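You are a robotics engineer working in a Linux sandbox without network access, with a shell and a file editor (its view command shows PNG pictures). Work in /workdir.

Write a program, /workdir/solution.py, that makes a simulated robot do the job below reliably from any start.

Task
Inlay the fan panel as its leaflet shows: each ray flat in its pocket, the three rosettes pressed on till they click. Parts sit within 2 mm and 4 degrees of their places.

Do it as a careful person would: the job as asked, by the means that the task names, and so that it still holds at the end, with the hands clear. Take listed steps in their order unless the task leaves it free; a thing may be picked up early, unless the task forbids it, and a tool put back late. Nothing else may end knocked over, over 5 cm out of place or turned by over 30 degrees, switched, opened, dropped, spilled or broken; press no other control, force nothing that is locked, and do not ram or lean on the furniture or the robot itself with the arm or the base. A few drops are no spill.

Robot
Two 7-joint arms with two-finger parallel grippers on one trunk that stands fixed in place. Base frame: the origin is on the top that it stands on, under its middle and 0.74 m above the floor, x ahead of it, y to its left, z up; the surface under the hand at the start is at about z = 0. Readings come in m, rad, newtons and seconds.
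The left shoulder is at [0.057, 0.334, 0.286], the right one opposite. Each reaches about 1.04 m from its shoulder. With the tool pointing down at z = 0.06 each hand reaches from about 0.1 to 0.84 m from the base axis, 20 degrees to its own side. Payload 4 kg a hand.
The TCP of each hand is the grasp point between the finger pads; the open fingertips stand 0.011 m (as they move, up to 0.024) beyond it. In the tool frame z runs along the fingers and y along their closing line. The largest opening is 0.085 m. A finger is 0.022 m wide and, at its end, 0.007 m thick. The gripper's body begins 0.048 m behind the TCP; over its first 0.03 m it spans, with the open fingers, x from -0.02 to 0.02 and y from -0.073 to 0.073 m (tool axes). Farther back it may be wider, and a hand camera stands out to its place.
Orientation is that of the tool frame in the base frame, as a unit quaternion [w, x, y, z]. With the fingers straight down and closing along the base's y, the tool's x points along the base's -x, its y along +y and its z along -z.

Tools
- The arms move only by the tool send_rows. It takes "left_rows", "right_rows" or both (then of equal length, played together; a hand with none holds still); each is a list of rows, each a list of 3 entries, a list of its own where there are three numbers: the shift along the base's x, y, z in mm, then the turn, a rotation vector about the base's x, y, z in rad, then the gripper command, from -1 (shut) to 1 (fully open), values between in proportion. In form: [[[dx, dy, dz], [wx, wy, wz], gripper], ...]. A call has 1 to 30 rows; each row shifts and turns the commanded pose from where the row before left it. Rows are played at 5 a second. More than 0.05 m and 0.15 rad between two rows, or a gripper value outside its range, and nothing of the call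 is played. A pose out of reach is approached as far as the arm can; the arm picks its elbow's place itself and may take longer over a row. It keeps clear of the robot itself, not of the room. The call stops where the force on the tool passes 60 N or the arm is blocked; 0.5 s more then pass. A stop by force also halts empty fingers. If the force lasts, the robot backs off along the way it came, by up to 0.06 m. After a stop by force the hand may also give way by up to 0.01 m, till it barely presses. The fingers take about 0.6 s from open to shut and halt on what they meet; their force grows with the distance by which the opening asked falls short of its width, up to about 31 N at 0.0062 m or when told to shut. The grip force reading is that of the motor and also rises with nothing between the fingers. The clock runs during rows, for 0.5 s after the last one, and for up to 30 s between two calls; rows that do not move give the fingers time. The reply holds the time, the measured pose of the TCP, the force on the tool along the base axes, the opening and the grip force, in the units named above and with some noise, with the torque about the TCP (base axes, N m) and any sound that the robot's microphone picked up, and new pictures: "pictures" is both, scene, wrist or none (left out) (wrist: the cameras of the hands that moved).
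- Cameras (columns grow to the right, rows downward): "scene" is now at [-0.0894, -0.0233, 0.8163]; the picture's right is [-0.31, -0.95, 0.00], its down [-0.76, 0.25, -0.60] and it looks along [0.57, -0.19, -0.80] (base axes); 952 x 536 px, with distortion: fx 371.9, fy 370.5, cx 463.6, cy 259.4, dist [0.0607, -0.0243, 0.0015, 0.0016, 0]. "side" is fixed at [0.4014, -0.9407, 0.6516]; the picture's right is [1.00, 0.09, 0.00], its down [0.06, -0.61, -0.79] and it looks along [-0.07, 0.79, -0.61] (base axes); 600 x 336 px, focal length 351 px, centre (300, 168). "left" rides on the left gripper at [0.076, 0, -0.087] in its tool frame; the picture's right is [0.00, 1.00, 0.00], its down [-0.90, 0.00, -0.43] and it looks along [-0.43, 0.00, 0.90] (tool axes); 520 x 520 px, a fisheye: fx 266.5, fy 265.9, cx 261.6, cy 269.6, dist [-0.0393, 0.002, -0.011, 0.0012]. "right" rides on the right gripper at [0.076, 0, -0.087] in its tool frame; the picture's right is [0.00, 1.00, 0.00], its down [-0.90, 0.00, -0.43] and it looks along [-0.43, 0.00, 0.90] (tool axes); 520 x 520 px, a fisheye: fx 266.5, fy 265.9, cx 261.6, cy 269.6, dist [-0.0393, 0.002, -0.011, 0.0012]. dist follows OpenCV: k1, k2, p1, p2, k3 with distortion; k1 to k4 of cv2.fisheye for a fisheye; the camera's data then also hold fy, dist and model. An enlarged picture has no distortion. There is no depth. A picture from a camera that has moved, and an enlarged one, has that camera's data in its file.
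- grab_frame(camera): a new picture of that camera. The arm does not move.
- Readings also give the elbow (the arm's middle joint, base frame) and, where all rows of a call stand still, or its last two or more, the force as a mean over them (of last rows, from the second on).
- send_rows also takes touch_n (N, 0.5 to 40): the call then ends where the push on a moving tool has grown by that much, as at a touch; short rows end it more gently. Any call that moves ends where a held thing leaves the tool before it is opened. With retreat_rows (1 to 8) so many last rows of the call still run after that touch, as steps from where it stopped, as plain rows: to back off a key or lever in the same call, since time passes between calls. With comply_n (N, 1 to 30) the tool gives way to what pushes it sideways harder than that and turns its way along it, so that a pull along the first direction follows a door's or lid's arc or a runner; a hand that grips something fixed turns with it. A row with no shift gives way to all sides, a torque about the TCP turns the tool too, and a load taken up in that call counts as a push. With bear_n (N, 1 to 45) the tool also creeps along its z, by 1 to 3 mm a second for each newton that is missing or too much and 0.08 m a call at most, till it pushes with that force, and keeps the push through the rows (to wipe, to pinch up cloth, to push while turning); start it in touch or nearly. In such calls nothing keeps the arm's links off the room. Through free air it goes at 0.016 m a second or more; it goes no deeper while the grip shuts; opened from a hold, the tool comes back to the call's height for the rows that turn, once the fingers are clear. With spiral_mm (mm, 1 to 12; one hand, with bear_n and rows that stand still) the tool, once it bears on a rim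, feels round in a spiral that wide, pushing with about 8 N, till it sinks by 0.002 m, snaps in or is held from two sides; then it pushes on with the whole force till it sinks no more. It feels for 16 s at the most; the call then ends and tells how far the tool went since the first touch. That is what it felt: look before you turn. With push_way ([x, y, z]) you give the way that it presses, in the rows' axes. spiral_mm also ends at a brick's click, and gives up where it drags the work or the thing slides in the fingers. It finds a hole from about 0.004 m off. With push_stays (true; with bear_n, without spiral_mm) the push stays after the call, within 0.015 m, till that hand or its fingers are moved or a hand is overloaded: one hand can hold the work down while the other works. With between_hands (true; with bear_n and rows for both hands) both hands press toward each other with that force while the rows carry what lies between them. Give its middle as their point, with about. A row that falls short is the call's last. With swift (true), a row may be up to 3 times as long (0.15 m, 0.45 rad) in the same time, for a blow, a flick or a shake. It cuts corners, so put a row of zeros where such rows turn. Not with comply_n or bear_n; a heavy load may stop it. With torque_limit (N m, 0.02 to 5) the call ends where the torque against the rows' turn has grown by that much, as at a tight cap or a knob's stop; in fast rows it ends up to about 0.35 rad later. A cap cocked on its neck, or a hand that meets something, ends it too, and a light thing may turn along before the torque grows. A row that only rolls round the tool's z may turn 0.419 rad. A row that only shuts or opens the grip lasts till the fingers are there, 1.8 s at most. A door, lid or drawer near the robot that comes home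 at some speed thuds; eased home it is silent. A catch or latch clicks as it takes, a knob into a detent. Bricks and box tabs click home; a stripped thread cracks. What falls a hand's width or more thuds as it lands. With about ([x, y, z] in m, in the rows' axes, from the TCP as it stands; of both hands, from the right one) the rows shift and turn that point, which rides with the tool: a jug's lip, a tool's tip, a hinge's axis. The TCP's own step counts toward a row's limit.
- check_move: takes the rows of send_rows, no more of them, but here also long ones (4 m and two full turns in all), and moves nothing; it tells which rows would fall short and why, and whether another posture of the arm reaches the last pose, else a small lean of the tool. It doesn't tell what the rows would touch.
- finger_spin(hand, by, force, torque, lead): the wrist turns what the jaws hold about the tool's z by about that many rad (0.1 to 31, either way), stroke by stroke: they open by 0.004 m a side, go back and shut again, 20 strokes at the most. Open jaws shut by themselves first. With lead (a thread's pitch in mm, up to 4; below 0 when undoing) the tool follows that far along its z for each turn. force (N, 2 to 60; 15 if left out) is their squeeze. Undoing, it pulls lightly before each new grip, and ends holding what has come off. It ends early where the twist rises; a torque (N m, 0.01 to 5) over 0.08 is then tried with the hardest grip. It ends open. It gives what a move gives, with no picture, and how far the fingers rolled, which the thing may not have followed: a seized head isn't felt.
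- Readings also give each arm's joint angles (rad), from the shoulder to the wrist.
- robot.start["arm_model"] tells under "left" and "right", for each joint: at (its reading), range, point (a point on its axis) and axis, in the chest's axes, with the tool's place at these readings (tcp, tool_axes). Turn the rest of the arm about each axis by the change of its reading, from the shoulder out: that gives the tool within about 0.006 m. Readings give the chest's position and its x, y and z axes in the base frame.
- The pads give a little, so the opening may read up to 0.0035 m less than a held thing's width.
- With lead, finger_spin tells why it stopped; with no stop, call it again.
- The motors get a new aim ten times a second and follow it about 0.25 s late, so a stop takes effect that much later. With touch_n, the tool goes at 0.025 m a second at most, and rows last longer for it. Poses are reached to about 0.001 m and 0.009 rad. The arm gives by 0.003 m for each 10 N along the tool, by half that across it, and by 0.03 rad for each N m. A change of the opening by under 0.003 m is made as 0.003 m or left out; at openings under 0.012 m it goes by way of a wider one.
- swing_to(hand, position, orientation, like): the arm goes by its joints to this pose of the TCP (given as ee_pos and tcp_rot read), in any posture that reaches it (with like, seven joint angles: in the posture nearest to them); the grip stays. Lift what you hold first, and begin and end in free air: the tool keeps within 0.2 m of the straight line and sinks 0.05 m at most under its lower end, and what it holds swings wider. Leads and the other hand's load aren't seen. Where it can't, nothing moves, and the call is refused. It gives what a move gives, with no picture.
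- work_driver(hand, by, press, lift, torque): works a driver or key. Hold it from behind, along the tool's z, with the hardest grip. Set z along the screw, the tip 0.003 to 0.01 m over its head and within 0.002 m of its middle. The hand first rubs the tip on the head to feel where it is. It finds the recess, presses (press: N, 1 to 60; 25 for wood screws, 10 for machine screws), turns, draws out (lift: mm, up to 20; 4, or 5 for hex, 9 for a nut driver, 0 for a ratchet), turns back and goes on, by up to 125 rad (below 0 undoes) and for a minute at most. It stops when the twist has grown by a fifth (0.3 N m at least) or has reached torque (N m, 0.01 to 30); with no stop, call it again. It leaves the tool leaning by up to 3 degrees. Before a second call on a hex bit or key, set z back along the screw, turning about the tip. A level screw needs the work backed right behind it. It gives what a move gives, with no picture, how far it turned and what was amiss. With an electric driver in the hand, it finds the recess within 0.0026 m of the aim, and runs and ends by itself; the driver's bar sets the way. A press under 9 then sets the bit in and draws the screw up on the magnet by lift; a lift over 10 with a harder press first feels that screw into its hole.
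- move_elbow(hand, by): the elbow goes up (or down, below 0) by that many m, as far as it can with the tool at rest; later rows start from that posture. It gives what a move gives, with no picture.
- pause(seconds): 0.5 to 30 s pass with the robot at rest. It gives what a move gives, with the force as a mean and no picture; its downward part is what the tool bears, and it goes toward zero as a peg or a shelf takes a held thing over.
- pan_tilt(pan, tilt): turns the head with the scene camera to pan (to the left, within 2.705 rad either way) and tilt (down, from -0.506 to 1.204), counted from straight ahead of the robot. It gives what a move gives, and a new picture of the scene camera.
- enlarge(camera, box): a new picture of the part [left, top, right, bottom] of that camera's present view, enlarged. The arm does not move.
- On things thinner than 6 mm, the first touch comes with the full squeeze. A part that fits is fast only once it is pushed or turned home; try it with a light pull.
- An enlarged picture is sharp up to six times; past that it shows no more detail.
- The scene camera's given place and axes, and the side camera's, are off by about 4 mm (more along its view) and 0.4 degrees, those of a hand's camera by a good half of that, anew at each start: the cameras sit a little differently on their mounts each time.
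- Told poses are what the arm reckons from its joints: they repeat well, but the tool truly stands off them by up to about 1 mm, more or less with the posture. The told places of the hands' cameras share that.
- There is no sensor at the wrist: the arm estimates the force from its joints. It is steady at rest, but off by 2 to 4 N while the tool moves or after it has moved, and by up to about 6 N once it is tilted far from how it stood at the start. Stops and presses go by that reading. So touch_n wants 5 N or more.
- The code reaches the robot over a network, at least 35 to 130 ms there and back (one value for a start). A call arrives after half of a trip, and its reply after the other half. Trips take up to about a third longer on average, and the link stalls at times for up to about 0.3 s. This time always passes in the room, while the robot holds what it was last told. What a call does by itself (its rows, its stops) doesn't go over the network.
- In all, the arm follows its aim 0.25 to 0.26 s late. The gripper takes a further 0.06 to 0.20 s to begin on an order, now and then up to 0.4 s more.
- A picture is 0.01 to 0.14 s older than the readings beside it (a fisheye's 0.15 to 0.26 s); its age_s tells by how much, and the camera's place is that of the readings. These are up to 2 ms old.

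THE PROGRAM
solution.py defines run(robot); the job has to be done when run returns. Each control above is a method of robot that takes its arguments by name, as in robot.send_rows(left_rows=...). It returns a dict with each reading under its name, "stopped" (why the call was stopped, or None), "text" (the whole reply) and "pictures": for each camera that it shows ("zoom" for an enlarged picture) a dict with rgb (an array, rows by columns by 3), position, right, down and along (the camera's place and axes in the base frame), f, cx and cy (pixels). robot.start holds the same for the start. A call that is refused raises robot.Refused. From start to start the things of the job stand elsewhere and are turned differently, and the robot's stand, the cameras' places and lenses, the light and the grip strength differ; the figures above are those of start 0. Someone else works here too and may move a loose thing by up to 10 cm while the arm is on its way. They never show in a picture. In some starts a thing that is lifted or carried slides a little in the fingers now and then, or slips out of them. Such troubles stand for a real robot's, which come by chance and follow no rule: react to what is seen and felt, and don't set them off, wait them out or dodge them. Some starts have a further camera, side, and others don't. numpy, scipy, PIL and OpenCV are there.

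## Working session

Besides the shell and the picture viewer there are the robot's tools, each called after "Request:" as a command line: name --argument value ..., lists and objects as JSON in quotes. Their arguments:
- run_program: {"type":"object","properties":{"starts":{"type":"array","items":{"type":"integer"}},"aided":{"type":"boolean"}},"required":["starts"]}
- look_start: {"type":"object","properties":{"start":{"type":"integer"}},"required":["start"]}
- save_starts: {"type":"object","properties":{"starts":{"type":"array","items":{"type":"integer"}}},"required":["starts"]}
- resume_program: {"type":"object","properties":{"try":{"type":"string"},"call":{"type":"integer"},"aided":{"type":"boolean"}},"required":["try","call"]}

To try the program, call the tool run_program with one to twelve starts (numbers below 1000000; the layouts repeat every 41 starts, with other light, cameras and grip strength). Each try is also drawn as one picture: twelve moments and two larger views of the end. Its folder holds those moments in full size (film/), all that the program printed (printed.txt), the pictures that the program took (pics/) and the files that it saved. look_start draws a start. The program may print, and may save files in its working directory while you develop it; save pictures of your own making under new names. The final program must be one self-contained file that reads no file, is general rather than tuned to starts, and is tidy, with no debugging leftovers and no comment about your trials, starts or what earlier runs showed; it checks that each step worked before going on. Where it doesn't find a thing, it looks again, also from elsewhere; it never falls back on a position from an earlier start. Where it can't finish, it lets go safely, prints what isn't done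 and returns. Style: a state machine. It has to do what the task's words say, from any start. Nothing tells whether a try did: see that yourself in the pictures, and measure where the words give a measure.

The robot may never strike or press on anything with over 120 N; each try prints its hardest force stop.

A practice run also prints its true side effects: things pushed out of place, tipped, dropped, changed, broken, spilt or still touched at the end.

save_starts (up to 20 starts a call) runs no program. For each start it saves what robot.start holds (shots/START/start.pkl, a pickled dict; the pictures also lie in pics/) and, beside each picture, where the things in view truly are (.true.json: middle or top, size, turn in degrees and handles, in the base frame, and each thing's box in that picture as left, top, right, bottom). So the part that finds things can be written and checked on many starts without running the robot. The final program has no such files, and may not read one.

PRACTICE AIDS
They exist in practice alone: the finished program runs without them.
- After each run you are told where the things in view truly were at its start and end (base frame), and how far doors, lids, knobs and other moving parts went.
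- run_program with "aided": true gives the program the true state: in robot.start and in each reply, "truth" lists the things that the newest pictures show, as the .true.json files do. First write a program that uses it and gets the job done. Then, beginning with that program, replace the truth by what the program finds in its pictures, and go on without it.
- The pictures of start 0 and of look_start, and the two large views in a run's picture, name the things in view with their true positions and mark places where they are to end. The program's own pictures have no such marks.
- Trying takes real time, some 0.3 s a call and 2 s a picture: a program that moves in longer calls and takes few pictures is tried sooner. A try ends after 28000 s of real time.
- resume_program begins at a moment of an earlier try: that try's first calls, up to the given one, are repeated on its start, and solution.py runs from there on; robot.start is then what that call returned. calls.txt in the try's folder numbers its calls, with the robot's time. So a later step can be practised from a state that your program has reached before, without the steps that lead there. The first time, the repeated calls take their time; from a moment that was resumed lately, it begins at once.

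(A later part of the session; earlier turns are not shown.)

Request:
run_program --starts '[281,282,283,284,285,286,287,288]'

```text
start 281: the program ran to its end; ended at 536 s after 371 calls; force stops 0; side effects: none; picture: runs/072_start281/film.png
truly, at the start (base frame, m): fan panel middle [0.356, -0.046, 0.021], turned -91.0 degrees; walnut ray middle [0.35, 0.238, 0.021], turned -89.0 degrees; lime ray middle [0.245, -0.333, 0.021], turned 90.0 degrees; cherry ray middle [0.23, 0.236, 0.021], turned -89.0 degrees; lime ray middle [0.41, 0.239, 0.021], turned 91.0 degrees; walnut ray middle [0.385, -0.333, 0.021], turned 90.0 degrees; lime ray middle [0.517, -0.403, 0.021], turned 152.0 degrees; cherry ray middle [0.315, -0.333, 0.021], turned -90.0 degrees; lime ray middle [0.29, 0.236, 0.021], turned 91.0 degrees; walnut ray middle [0.482, 0.279, 0.021], turned 90.0 degrees; large rosette middle [0.364, -0.497, 0.02], turned 173.0 degrees; small rosette middle [0.248, 0.356, 0.02], turned -89.0 degrees; small rosette middle [0.338, 0.358, 0.02], turned -89.0 degrees; ray board middle [0.349, 0.283, 0.005], turned -89.0 degrees; fan panel leaflet middle [0.629, 0.005, 0.133], turned -91.0 degrees; duster middle [0.557, 0.492, 0.018], its own corners [[0.616, 0.549, 0.003], [0.659, 0.472, 0.007], [0.42, 0.44, 0.001], [0.588, 0.565, 0.009]], 31% lying open
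truly, at the end (base frame, m): fan panel middle [0.356, -0.046, 0.021], turned -91.0 degrees; walnut ray middle [0.395, -0.048, 0.032], turned -1.0 degrees; lime ray middle [0.39, -0.013, 0.032], turned 19.0 degrees; cherry ray middle [0.37, -0.111, 0.032], turned -41.0 degrees; lime ray middle [0.347, 0.04, 0.032], turned 59.0 degrees; walnut ray middle [0.31, -0.144, 0.032], turned -81.0 degrees; lime ray middle [0.343, -0.132, 0.032], turned -61.0 degrees; cherry ray middle [0.373, 0.017, 0.032], turned 38.0 degrees; lime ray middle [0.388, -0.081, 0.032], turned -21.0 degrees; walnut ray middle [0.315, 0.053, 0.032], turned 79.0 degrees; large rosette middle [0.295, -0.045, 0.043], turned 179.0 degrees; small rosette middle [0.265, -0.202, 0.039], turned -46.0 degrees; small rosette middle [0.272, 0.113, 0.039], turned -91.0 degrees; orange t-shirt middle [0.291, 0.527, 0.043], its own corners (two of the hem, then the upper outer ends) [[0.3, 0.433, 0.004], [0.274, 0.537, 0.002], [0.419, 0.447, 0.011], [0.225, 0.462, 0.001]], the middle of its top edge [0.324, 0.637, 0.004], 12% lying open; duster middle [0.557, 0.492, 0.018], its own corners [[0.616, 0.549, 0.003], [0.659, 0.472, 0.007], [0.42, 0.44, 0.001], [0.588, 0.565, 0.009]], 31% lying open; rosette board middle [0.355, -0.385, 0.005], turned -90.0 degrees
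The fan panel is inlaid.

start 282: the program ran to its end; ended at 569 s after 374 calls; force stops 0; side effects: none; picture: runs/072_start282/film.png
truly, at the start (base frame, m): fan panel middle [0.321, -0.049, 0.021], turned -89.0 degrees; walnut ray middle [0.355, 0.24, 0.021], turned -90.0 degrees; lime ray middle [0.245, -0.333, 0.021], turned 90.0 degrees; cherry ray middle [0.235, 0.24, 0.021], turned -90.0 degrees; lime ray middle [0.415, 0.24, 0.021], turned 90.0 degrees; walnut ray middle [0.385, -0.333, 0.021], turned 90.0 degrees; lime ray middle [0.502, -0.33, 0.021], turned 150.0 degrees; cherry ray middle [0.315, -0.333, 0.021], turned -90.0 degrees; lime ray middle [0.295, 0.24, 0.021], turned 90.0 degrees; walnut ray middle [0.481, 0.211, 0.021], turned 94.0 degrees; large rosette middle [0.29, -0.498, 0.02], turned 179.0 degrees; small rosette middle [0.413, 0.357, 0.02], turned 53.0 degrees; small rosette middle [0.301, 0.343, 0.02], turned -115.0 degrees; fan panel leaflet middle [0.622, -0.048, 0.133], turned -90.0 degrees; ray board middle [0.355, 0.285, 0.005], turned -90.0 degrees; duster middle [0.557, 0.492, 0.018], its own corners [[0.616, 0.549, 0.003], [0.659, 0.472, 0.007], [0.42, 0.44, 0.001], [0.588, 0.565, 0.009]], 31% lying open
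truly, at the end (base frame, m): fan panel middle [0.321, -0.049, 0.021], turned -89.0 degrees; walnut ray middle [0.36, -0.048, 0.032], turned 1.0 degrees; lime ray middle [0.355, -0.082, 0.032], turned -19.0 degrees; cherry ray middle [0.335, 0.016, 0.032], turned 41.0 degrees; lime ray middle [0.309, 0.038, 0.032], turned 61.0 degrees; walnut ray middle [0.28, -0.148, 0.032], turned -79.0 degrees; lime ray middle [0.312, -0.135, 0.032], turned -59.0 degrees; cherry ray middle [0.338, -0.113, 0.032], turned -39.0 degrees; lime ray middle [0.353, -0.014, 0.032], turned 21.0 degrees; walnut ray middle [0.275, 0.049, 0.032], turned 82.0 degrees; large rosette middle [0.26, -0.05, 0.043], turned -179.0 degrees; small rosette middle [0.23, 0.107, 0.039], turned 46.0 degrees; small rosette middle [0.237, -0.209, 0.039], turned -89.0 degrees; orange t-shirt middle [0.291, 0.527, 0.043], its own corners (two of the hem, then the upper outer ends) [[0.3, 0.433, 0.004], [0.274, 0.537, 0.002], [0.419, 0.447, 0.011], [0.225, 0.462, 0.001]], the middle of its top edge [0.324, 0.637, 0.004], 12% lying open; duster middle [0.557, 0.492, 0.018], its own corners [[0.616, 0.549, 0.003], [0.659, 0.472, 0.007], [0.42, 0.44, 0.001], [0.588, 0.565, 0.009]], 31% lying open; rosette board middle [0.355, -0.385, 0.005], turned -90.0 degrees
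A part has slipped out of the left hand.
The fan panel is inlaid.

start 283: the program ran to its end; ended at 575 s after 383 calls; force stops 0; side effects: none; picture: runs/072_start283/film.png
truly, at the start (base frame, m): fan panel middle [0.323, -0.042, 0.021], turned -87.0 degrees; walnut ray middle [0.355, 0.24, 0.021], turned -90.0 degrees; lime ray middle [0.241, -0.323, 0.021], turned 90.0 degrees; cherry ray middle [0.235, 0.24, 0.021], turned -90.0 degrees; lime ray middle [0.415, 0.24, 0.021], turned 90.0 degrees; walnut ray middle [0.381, -0.322, 0.021], turned 90.0 degrees; lime ray middle [0.495, -0.414, 0.021], turned 135.0 degrees; cherry ray middle [0.311, -0.322, 0.021], turned -90.0 degrees; lime ray middle [0.295, 0.24, 0.021], turned 90.0 degrees; walnut ray middle [0.487, 0.294, 0.021], turned 82.0 degrees; large rosette middle [0.354, -0.476, 0.02], turned 68.0 degrees; small rosette middle [0.286, 0.369, 0.02], turned 73.0 degrees; small rosette middle [0.373, 0.343, 0.02], turned 12.0 degrees; fan panel leaflet middle [0.62, -0.05, 0.133], turned -90.0 degrees; ray board middle [0.355, 0.285, 0.005], turned -90.0 degrees; rosette board middle [0.351, -0.374, 0.005], turned -90.0 degrees
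truly, at the end (base frame, m): fan panel middle [0.323, -0.043, 0.021], turned -87.0 degrees; walnut ray middle [0.361, -0.041, 0.032], turned 3.0 degrees; lime ray middle [0.357, -0.075, 0.032], turned -17.0 degrees; cherry ray middle [0.335, 0.023, 0.032], turned 43.0 degrees; lime ray middle [0.307, 0.043, 0.032], turned 63.0 degrees; walnut ray middle [0.284, -0.143, 0.032], turned -77.0 degrees; lime ray middle [0.316, -0.129, 0.032], turned -57.0 degrees; cherry ray middle [0.342, -0.106, 0.032], turned -37.0 degrees; lime ray middle [0.354, -0.007, 0.032], turned 23.0 degrees; walnut ray middle [0.274, 0.053, 0.032], turned 83.0 degrees; large rosette middle [0.262, -0.046, 0.043], turned 64.0 degrees; small rosette middle [0.244, -0.205, 0.039], turned 92.0 degrees; small rosette middle [0.226, 0.11, 0.039], turned 4.0 degrees; orange t-shirt middle [0.291, 0.527, 0.043], its own corners (two of the hem, then the upper outer ends) [[0.3, 0.433, 0.004], [0.274, 0.537, 0.002], [0.419, 0.447, 0.011], [0.225, 0.462, 0.001]], the middle of its top edge [0.324, 0.637, 0.004], 12% lying open; duster middle [0.557, 0.492, 0.018], its own corners [[0.616, 0.549, 0.003], [0.659, 0.472, 0.007], [0.42, 0.44, 0.001], [0.587, 0.565, 0.009]], 31% lying open; rosette board middle [0.351, -0.374, 0.005], turned -90.0 degrees
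A part has slipped out of the left hand.
The fan panel is inlaid.

start 284: the program ran to its end; ended at 576 s after 362 calls; force stops 0; side effects: none; picture: runs/072_start284/film.png
truly, at the start (base frame, m): fan panel middle [0.255, 0.058, 0.021], turned -88.0 degrees; walnut ray middle [0.305, 0.34, 0.021], turned -90.0 degrees; lime ray middle [0.195, -0.233, 0.021], turned 90.0 degrees; cherry ray middle [0.185, 0.34, 0.021], turned -90.0 degrees; lime ray middle [0.365, 0.34, 0.021], turned 90.0 degrees; walnut ray middle [0.335, -0.233, 0.021], turned 90.0 degrees; lime ray middle [0.466, -0.31, 0.02], turned 61.0 degrees; cherry ray middle [0.265, -0.233, 0.021], turned -90.0 degrees; lime ray middle [0.245, 0.34, 0.021], turned 90.0 degrees; walnut ray middle [0.425, 0.34, 0.021], turned -90.0 degrees; large rosette middle [0.223, -0.372, 0.02], turned 70.0 degrees; small rosette middle [0.205, 0.46, 0.02], turned -90.0 degrees; small rosette middle [0.295, 0.445, 0.02], turned -10.0 degrees; duster middle [0.507, 0.592, 0.018], its own corners [[0.566, 0.649, 0.003], [0.608, 0.572, 0.007], [0.37, 0.54, 0.001], [0.537, 0.665, 0.009]], 31% lying open; fan panel leaflet middle [0.573, 0.119, 0.133], turned -90.0 degrees; ray board middle [0.305, 0.385, 0.005], turned -90.0 degrees
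truly, at the end (base frame, m): fan panel middle [0.255, 0.059, 0.021], turned -88.0 degrees; walnut ray middle [0.293, 0.06, 0.032], turned 2.0 degrees; lime ray middle [0.24, 0.145, 0.032], turned 62.0 degrees; cherry ray middle [0.272, -0.005, 0.032], turned -38.0 degrees; lime ray middle [0.288, 0.026, 0.032], turned -18.0 degrees; walnut ray middle [0.207, 0.156, 0.032], turned 82.0 degrees; lime ray middle [0.247, -0.028, 0.032], turned -58.0 degrees; cherry ray middle [0.268, 0.123, 0.032], turned 42.0 degrees; lime ray middle [0.286, 0.094, 0.032], turned 22.0 degrees; walnut ray middle [0.215, -0.041, 0.032], turned -78.0 degrees; large rosette middle [0.194, 0.057, 0.043], turned 62.0 degrees; small rosette middle [0.161, 0.214, 0.039], turned -134.0 degrees; small rosette middle [0.172, -0.102, 0.039], turned 2.0 degrees; duster middle [0.507, 0.592, 0.018], its own corners [[0.566, 0.649, 0.003], [0.608, 0.572, 0.007], [0.37, 0.54, 0.001], [0.537, 0.665, 0.009]], 31% lying open; orange t-shirt middle [0.241, 0.627, 0.043], its own corners (two of the hem, then the upper outer ends) [[0.25, 0.533, 0.004], [0.224, 0.637, 0.002], [0.369, 0.547, 0.011], [0.175, 0.562, 0.001]], the middle of its top edge [0.274, 0.737, 0.004], 12% lying open; ray board middle [0.305, 0.385, 0.005], turned -90.0 degrees
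A part has slipped out of the left hand.
The fan panel is inlaid.

start 285: the program ran to its end; ended at 551 s after 355 calls; force stops 0; side effects: none; picture: runs/072_start285/film.png
truly, at the start (base frame, m): fan panel middle [0.31, 0.013, 0.021], turned -92.0 degrees; walnut ray middle [0.355, 0.29, 0.021], turned -90.0 degrees; lime ray middle [0.245, -0.283, 0.021], turned 90.0 degrees; cherry ray middle [0.235, 0.29, 0.021], turned -90.0 degrees; lime ray middle [0.415, 0.29, 0.021], turned 90.0 degrees; walnut ray middle [0.385, -0.283, 0.021], turned 90.0 degrees; lime ray middle [0.499, -0.345, 0.021], turned 134.0 degrees; cherry ray middle [0.315, -0.283, 0.021], turned -90.0 degrees; lime ray middle [0.295, 0.29, 0.021], turned 90.0 degrees; walnut ray middle [0.485, 0.319, 0.021], turned 84.0 degrees; large rosette middle [0.304, -0.441, 0.02], turned -41.0 degrees; small rosette middle [0.255, 0.41, 0.02], turned -90.0 degrees; small rosette middle [0.412, 0.406, 0.02], turned -125.0 degrees; duster middle [0.557, 0.542, 0.018], its own corners [[0.616, 0.599, 0.003], [0.658, 0.522, 0.007], [0.42, 0.49, 0.001], [0.587, 0.615, 0.009]], 31% lying open; ray board middle [0.355, 0.335, 0.005], turned -90.0 degrees; orange t-shirt middle [0.291, 0.577, 0.043], its own corners (two of the hem, then the upper outer ends) [[0.3, 0.483, 0.004], [0.274, 0.587, 0.002], [0.419, 0.497, 0.011], [0.225, 0.512, 0.001]], the middle of its top edge [0.324, 0.687, 0.004], 12% lying open
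truly, at the end (base frame, m): fan panel middle [0.31, 0.013, 0.021], turned -92.0 degrees; walnut ray middle [0.349, 0.012, 0.032], turned -2.0 degrees; lime ray middle [0.344, 0.046, 0.032], turned 19.0 degrees; cherry ray middle [0.323, -0.052, 0.032], turned -42.0 degrees; lime ray middle [0.301, 0.1, 0.032], turned 58.0 degrees; walnut ray middle [0.263, -0.084, 0.032], turned -82.0 degrees; lime ray middle [0.297, -0.073, 0.032], turned -61.0 degrees; cherry ray middle [0.327, 0.076, 0.032], turned 39.0 degrees; lime ray middle [0.342, -0.022, 0.032], turned -21.0 degrees; walnut ray middle [0.269, 0.112, 0.032], turned 78.0 degrees; large rosette middle [0.249, 0.014, 0.043], turned -30.0 degrees; small rosette middle [0.226, 0.173, 0.039], turned -136.0 degrees; small rosette middle [0.218, -0.143, 0.039], turned -136.0 degrees; orange t-shirt middle [0.291, 0.577, 0.043], its own corners (two of the hem, then the upper outer ends) [[0.3, 0.483, 0.004], [0.274, 0.587, 0.002], [0.419, 0.497, 0.011], [0.225, 0.512, 0.001]], the middle of its top edge [0.324, 0.687, 0.004], 12% lying open; duster middle [0.557, 0.542, 0.018], its own corners [[0.616, 0.599, 0.003], [0.658, 0.522, 0.007], [0.42, 0.49, 0.001], [0.587, 0.615, 0.009]], 31% lying open; ray board middle [0.355, 0.335, 0.005], turned -90.0 degrees
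The fan panel is inlaid.

start 286: the program ran to its end; ended at 529 s after 358 calls; force stops 0; side effects: none; picture: runs/072_start286/film.png
truly, at the start (base frame, m): fan panel middle [0.351, -0.152, 0.021], turned -91.0 degrees; walnut ray middle [0.355, 0.14, 0.021], turned -90.0 degrees; lime ray middle [0.21, -0.417, 0.021], turned -18.0 degrees; cherry ray middle [0.19, 0.098, 0.021], turned -12.0 degrees; lime ray middle [0.415, 0.14, 0.021], turned 90.0 degrees; walnut ray middle [0.526, -0.457, 0.016], turned -95.0 degrees; lime ray middle [0.439, -0.42, 0.021], turned 90.0 degrees; cherry ray middle [0.358, -0.493, 0.021], turned 71.0 degrees; lime ray middle [0.295, 0.14, 0.021], turned 90.0 degrees; walnut ray middle [0.457, 0.263, 0.021], turned 6.0 degrees; large rosette middle [0.223, -0.593, 0.02], turned 74.0 degrees; small rosette middle [0.255, 0.26, 0.02], turned -90.0 degrees; small rosette middle [0.319, 0.253, 0.02], turned 101.0 degrees; fan panel leaflet middle [0.62, -0.15, 0.133], turned -90.0 degrees; ray board middle [0.355, 0.185, 0.005], turned -90.0 degrees; duster middle [0.557, 0.392, 0.018], its own corners [[0.616, 0.449, 0.003], [0.659, 0.372, 0.007], [0.42, 0.34, 0.001], [0.587, 0.465, 0.009]], 31% lying open
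truly, at the end (base frame, m): fan panel middle [0.352, -0.151, 0.021], turned -91.0 degrees; walnut ray middle [0.306, -0.249, 0.032], turned -81.0 degrees; lime ray middle [0.384, -0.186, 0.032], turned -21.0 degrees; cherry ray middle [0.366, -0.216, 0.032], turned -41.0 degrees; lime ray middle [0.342, -0.065, 0.032], turned 59.0 degrees; walnut ray middle [0.39, -0.152, 0.032], turned -1.0 degrees; lime ray middle [0.339, -0.237, 0.032], turned -61.0 degrees; cherry ray middle [0.368, -0.087, 0.032], turned 39.0 degrees; lime ray middle [0.385, -0.118, 0.032], turned 19.0 degrees; walnut ray middle [0.309, -0.053, 0.032], turned 79.0 degrees; large rosette middle [0.29, -0.151, 0.043], turned 89.0 degrees; small rosette middle [0.261, -0.308, 0.039], turned -92.0 degrees; small rosette middle [0.266, 0.008, 0.039], turned 89.0 degrees; rosette board middle [0.355, -0.485, 0.005], turned -90.0 degrees; orange t-shirt middle [0.291, 0.427, 0.043], its own corners (two of the hem, then the upper outer ends) [[0.3, 0.333, 0.004], [0.274, 0.437, 0.002], [0.419, 0.347, 0.011], [0.225, 0.362, 0.001]], the middle of its top edge [0.324, 0.537, 0.004], 12% lying open; duster middle [0.557, 0.392, 0.018], its own corners [[0.616, 0.449, 0.003], [0.659, 0.372, 0.007], [0.42, 0.34, 0.001], [0.587, 0.465, 0.009]], 31% lying open
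The fan panel is inlaid.

start 287: the program ran to its end; ended at 509 s after 347 calls; force stops 0; side effects: none; picture: runs/072_start287/film.png
truly, at the start (base frame, m): fan panel middle [0.322, -0.054, 0.021], turned -87.0 degrees; walnut ray middle [0.355, 0.24, 0.021], turned -90.0 degrees; lime ray middle [0.245, -0.333, 0.021], turned 90.0 degrees; cherry ray middle [0.216, 0.217, 0.021], turned -107.0 degrees; lime ray middle [0.415, 0.24, 0.021], turned 90.0 degrees; walnut ray middle [0.528, -0.365, 0.018], turned -157.0 degrees; lime ray middle [0.408, -0.493, 0.021], turned 58.0 degrees; cherry ray middle [0.315, -0.333, 0.021], turned -90.0 degrees; lime ray middle [0.295, 0.24, 0.021], turned 90.0 degrees; walnut ray middle [0.475, 0.24, 0.021], turned -90.0 degrees; large rosette middle [0.201, -0.472, 0.02], turned 111.0 degrees; small rosette middle [0.255, 0.36, 0.02], turned -90.0 degrees; small rosette middle [0.381, 0.357, 0.02], turned 141.0 degrees; fan panel leaflet middle [0.62, -0.05, 0.133], turned -90.0 degrees; ray board middle [0.355, 0.285, 0.005], turned -90.0 degrees; duster middle [0.557, 0.492, 0.018], its own corners [[0.616, 0.549, 0.003], [0.659, 0.472, 0.007], [0.42, 0.44, 0.001], [0.587, 0.565, 0.009]], 31% lying open
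truly, at the end (base frame, m): fan panel middle [0.323, -0.054, 0.021], turned -87.0 degrees; walnut ray middle [0.361, -0.052, 0.032], turned 3.0 degrees; lime ray middle [0.357, -0.086, 0.032], turned -17.0 degrees; cherry ray middle [0.341, -0.117, 0.032], turned -37.0 degrees; lime ray middle [0.307, 0.032, 0.032], turned 63.0 degrees; walnut ray middle [0.284, -0.154, 0.032], turned -77.0 degrees; lime ray middle [0.315, -0.141, 0.032], turned -57.0 degrees; cherry ray middle [0.335, 0.011, 0.032], turned 43.0 degrees; lime ray middle [0.353, -0.018, 0.032], turned 23.0 degrees; walnut ray middle [0.274, 0.042, 0.032], turned 83.0 degrees; large rosette middle [0.262, -0.057, 0.043], turned 123.0 degrees; small rosette middle [0.242, -0.216, 0.039], turned -87.0 degrees; small rosette middle [0.227, 0.1, 0.039], turned 138.0 degrees; orange t-shirt middle [0.291, 0.527, 0.043], its own corners (two of the hem, then the upper outer ends) [[0.3, 0.433, 0.004], [0.274, 0.537, 0.002], [0.419, 0.447, 0.011], [0.225, 0.462, 0.001]], the middle of its top edge [0.324, 0.637, 0.004], 12% lying open; duster middle [0.557, 0.492, 0.018], its own corners [[0.616, 0.549, 0.003], [0.659, 0.472, 0.007], [0.42, 0.44, 0.001], [0.587, 0.565, 0.009]], 31% lying open; rosette board middle [0.355, -0.385, 0.005], turned -90.0 degrees
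The fan panel is inlaid.

start 288: the program ran to its end; ended at 567 s after 380 calls; force stops 0; side effects: none; picture: runs/072_start288/film.png
truly, at the start (base frame, m): fan panel middle [0.29, -0.149, 0.021], turned -84.0 degrees; walnut ray middle [0.305, 0.14, 0.021], turned -90.0 degrees; lime ray middle [0.195, -0.433, 0.021], turned 90.0 degrees; cherry ray middle [0.185, 0.14, 0.021], turned -90.0 degrees; lime ray middle [0.365, 0.14, 0.021], turned 90.0 degrees; walnut ray middle [0.48, -0.519, 0.015], turned 91.0 degrees; lime ray middle [0.394, -0.482, 0.021], turned 85.0 degrees; cherry ray middle [0.265, -0.433, 0.021], turned -90.0 degrees; lime ray middle [0.245, 0.14, 0.021], turned 90.0 degrees; walnut ray middle [0.425, 0.14, 0.021], turned -90.0 degrees; large rosette middle [0.27, -0.609, 0.02], turned -94.0 degrees; small rosette middle [0.223, 0.25, 0.02], turned 134.0 degrees; small rosette middle [0.295, 0.26, 0.02], turned -90.0 degrees; ray board middle [0.305, 0.185, 0.005], turned -90.0 degrees; fan panel leaflet middle [0.574, -0.156, 0.133], turned -89.0 degrees; duster middle [0.507, 0.392, 0.018], its own corners [[0.566, 0.449, 0.003], [0.609, 0.372, 0.007], [0.37, 0.34, 0.001], [0.537, 0.465, 0.009]], 31% lying open
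truly, at the end (base frame, m): fan panel middle [0.29, -0.149, 0.021], turned -84.0 degrees; walnut ray middle [0.256, -0.251, 0.032], turned -74.0 degrees; lime ray middle [0.287, -0.236, 0.032], turned -54.0 degrees; cherry ray middle [0.312, -0.211, 0.032], turned -34.0 degrees; lime ray middle [0.32, -0.112, 0.032], turned 25.0 degrees; walnut ray middle [0.237, -0.056, 0.032], turned 86.0 degrees; lime ray middle [0.326, -0.179, 0.032], turned -14.0 degrees; cherry ray middle [0.3, -0.084, 0.032], turned 46.0 degrees; lime ray middle [0.271, -0.064, 0.032], turned 66.0 degrees; walnut ray middle [0.328, -0.145, 0.032], turned 6.0 degrees; large rosette middle [0.229, -0.155, 0.043], turned -84.0 degrees; small rosette middle [0.218, -0.315, 0.039], turned -174.0 degrees; small rosette middle [0.187, 0.0, 0.039], turned -84.0 degrees; rosette board middle [0.305, -0.485, 0.005], turned -90.0 degrees; orange t-shirt middle [0.241, 0.427, 0.043], its own corners (two of the hem, then the upper outer ends) [[0.25, 0.333, 0.004], [0.224, 0.437, 0.002], [0.369, 0.347, 0.011], [0.175, 0.362, 0.001]], the middle of its top edge [0.274, 0.537, 0.004], 12% lying open; duster middle [0.507, 0.392, 0.018], its own corners [[0.566, 0.449, 0.003], [0.609, 0.372, 0.007], [0.37, 0.34, 0.001], [0.537, 0.465, 0.009]], 31% lying open
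truly, parts that move: door lever turns from 0 (shut) to 40 (open) degrees: -0 at the start, -0 to -0 on the way, -0 at the end
The fan panel is inlaid.
```

```bash
cd /workdir && cat > dev/e072.txt <<'E'
281:P 356 -46 -91;w 395 -48 32 -1;l 390 -13 32 19;c 370 -111 32 -41;l 347 40 32 59;w 310 -144 32 -81;l 343 -132 32 -61;c 373 17 32 38;l 388 -81 32 -21;w 315 53 32 79;L 295 -45 43 179;S 265 -202 39 -46;S 272 113 39 -91
282:P 321 -49 -89;w 360 -48 32 1;l 355 -82 32 -19;c 335 16 32 41;l 309 38 32 61;w 280 -148 32 -79;l 312 -135 32 -59;c 338 -113 32 -39;l 353 -14 32 21;w 275 49 32 82;L 260 -50 43 -179;S 230 107 39 46;S 237 -209 39 -89
283:P 323 -43 -87;w 361 -41 32 3;l 357 -75 32 -17;c 335 23 32 43;l 307 43 32 63;w 284 -143 32 -77;l 316 -129 32 -57;c 342 -106 32 -37;l 354 -7 32 23;w 274 53 32 83;L 262 -46 43 64;S 244 -205 39 92;S 226 110 39 4
284:P 255 59 -88;w 293 60 32 2;l 240 145 32 62;c 272 -5 32 -38;l 288 26 32 -18;w 207 156 32 82;l 247 -28 32 -58;c 268 123 32 42;l 286 94 32 22;w 215 -41 32 -78;L 194 57 43 62;S 161 214 39 -134;S 172 -102 39 2
285:P 310 13 -92;w 349 12 32 -2;l 344 46 32 19;c 323 -52 32 -42;l 301 100 32 58;w 263 -84 32 -82;l 297 -73 32 -61;c 327 76 32 39;l 342 -22 32 -21;w 269 112 32 78;L 249 14 43 -30;S 226 173 39 -136;S 218 -143 39 -136
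286:P 352 -151 -91;w 306 -249 32 -81;l 384 -186 32 -21;c 366 -216 32 -41;l 342 -65 32 59;w 390 -152 32 -1;l 339 -237 32 -61;c 368 -87 32 39;l 385 -118 32 19;w 309 -53 32 79;L 290 -151 43 89;S 261 -308 39 -92;S 266 8 39 89
287:P 323 -54 -87;w 361 -52 32 3;l 357 -86 32 -17;c 341 -117 32 -37;l 307 32 32 63;w 284 -154 32 -77;l 315 -141 32 -57;c 335 11 32 43;l 353 -18 32 23;w 274 42 32 83;L 262 -57 43 123;S 242 -216 39 -87;S 227 100 39 138
288:P 290 -149 -84;w 256 -251 32 -74;l 287 -236 32 -54;c 312 -211 32 -34;l 320 -112 32 25;w 237 -56 32 86;l 326 -179 32 -14;c 300 -84 32 46;l 271 -64 32 66;w 328 -145 32 6;L 229 -155 43 -84;S 218 -315 39 -174;S 187 0 39 -84
E
python3 dev/chk.py < dev/e072.txt; cat runs/0{69,70,71,72}_start*/printed.txt | sort | uniq -c; grep -l slipped runs/0{69,70,71,72}_start*/printed.txt | wc -l; cmp main.py solution.py && cmp solution.py runs/072_start288/solution.py && cmp solution.py runs/069_start248/solution.py && echo same
```

```text
mean offset along the panel for middle 62: [0.04226682 0.88166853]
281 ok panel within its rounding by [ 0.5  -0.5  -0.34] worst 0.8 mm 0.7 deg
282 ok panel within its rounding by [0.5  0.33 0.29] worst 1.3 mm 0.7 deg
283 ok panel within its rounding by [0.29 0.4  0.12] worst 0.9 mm 1.1 deg
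284 ok panel within its rounding by [ 0.06 -0.11  0.03] worst 0.7 mm 1.0 deg
285 ok panel within its rounding by [ 0.48 -0.23  0.49] worst 0.8 mm 1.5 deg
286 ok panel within its rounding by [-0.01 -0.45  0.11] worst 0.7 mm 1.1 deg
287 ok panel within its rounding by [-0.03  0.21 -0.22] worst 0.7 mm 0.2 deg
288 ok panel within its rounding by [ 0.5   0.09 -0.44] worst 1.0 mm 0.6 deg
     11 A part has slipped out of the left hand.
      7 A part has slipped out of the right hand.
     41 The fan panel is inlaid.
12
same
```

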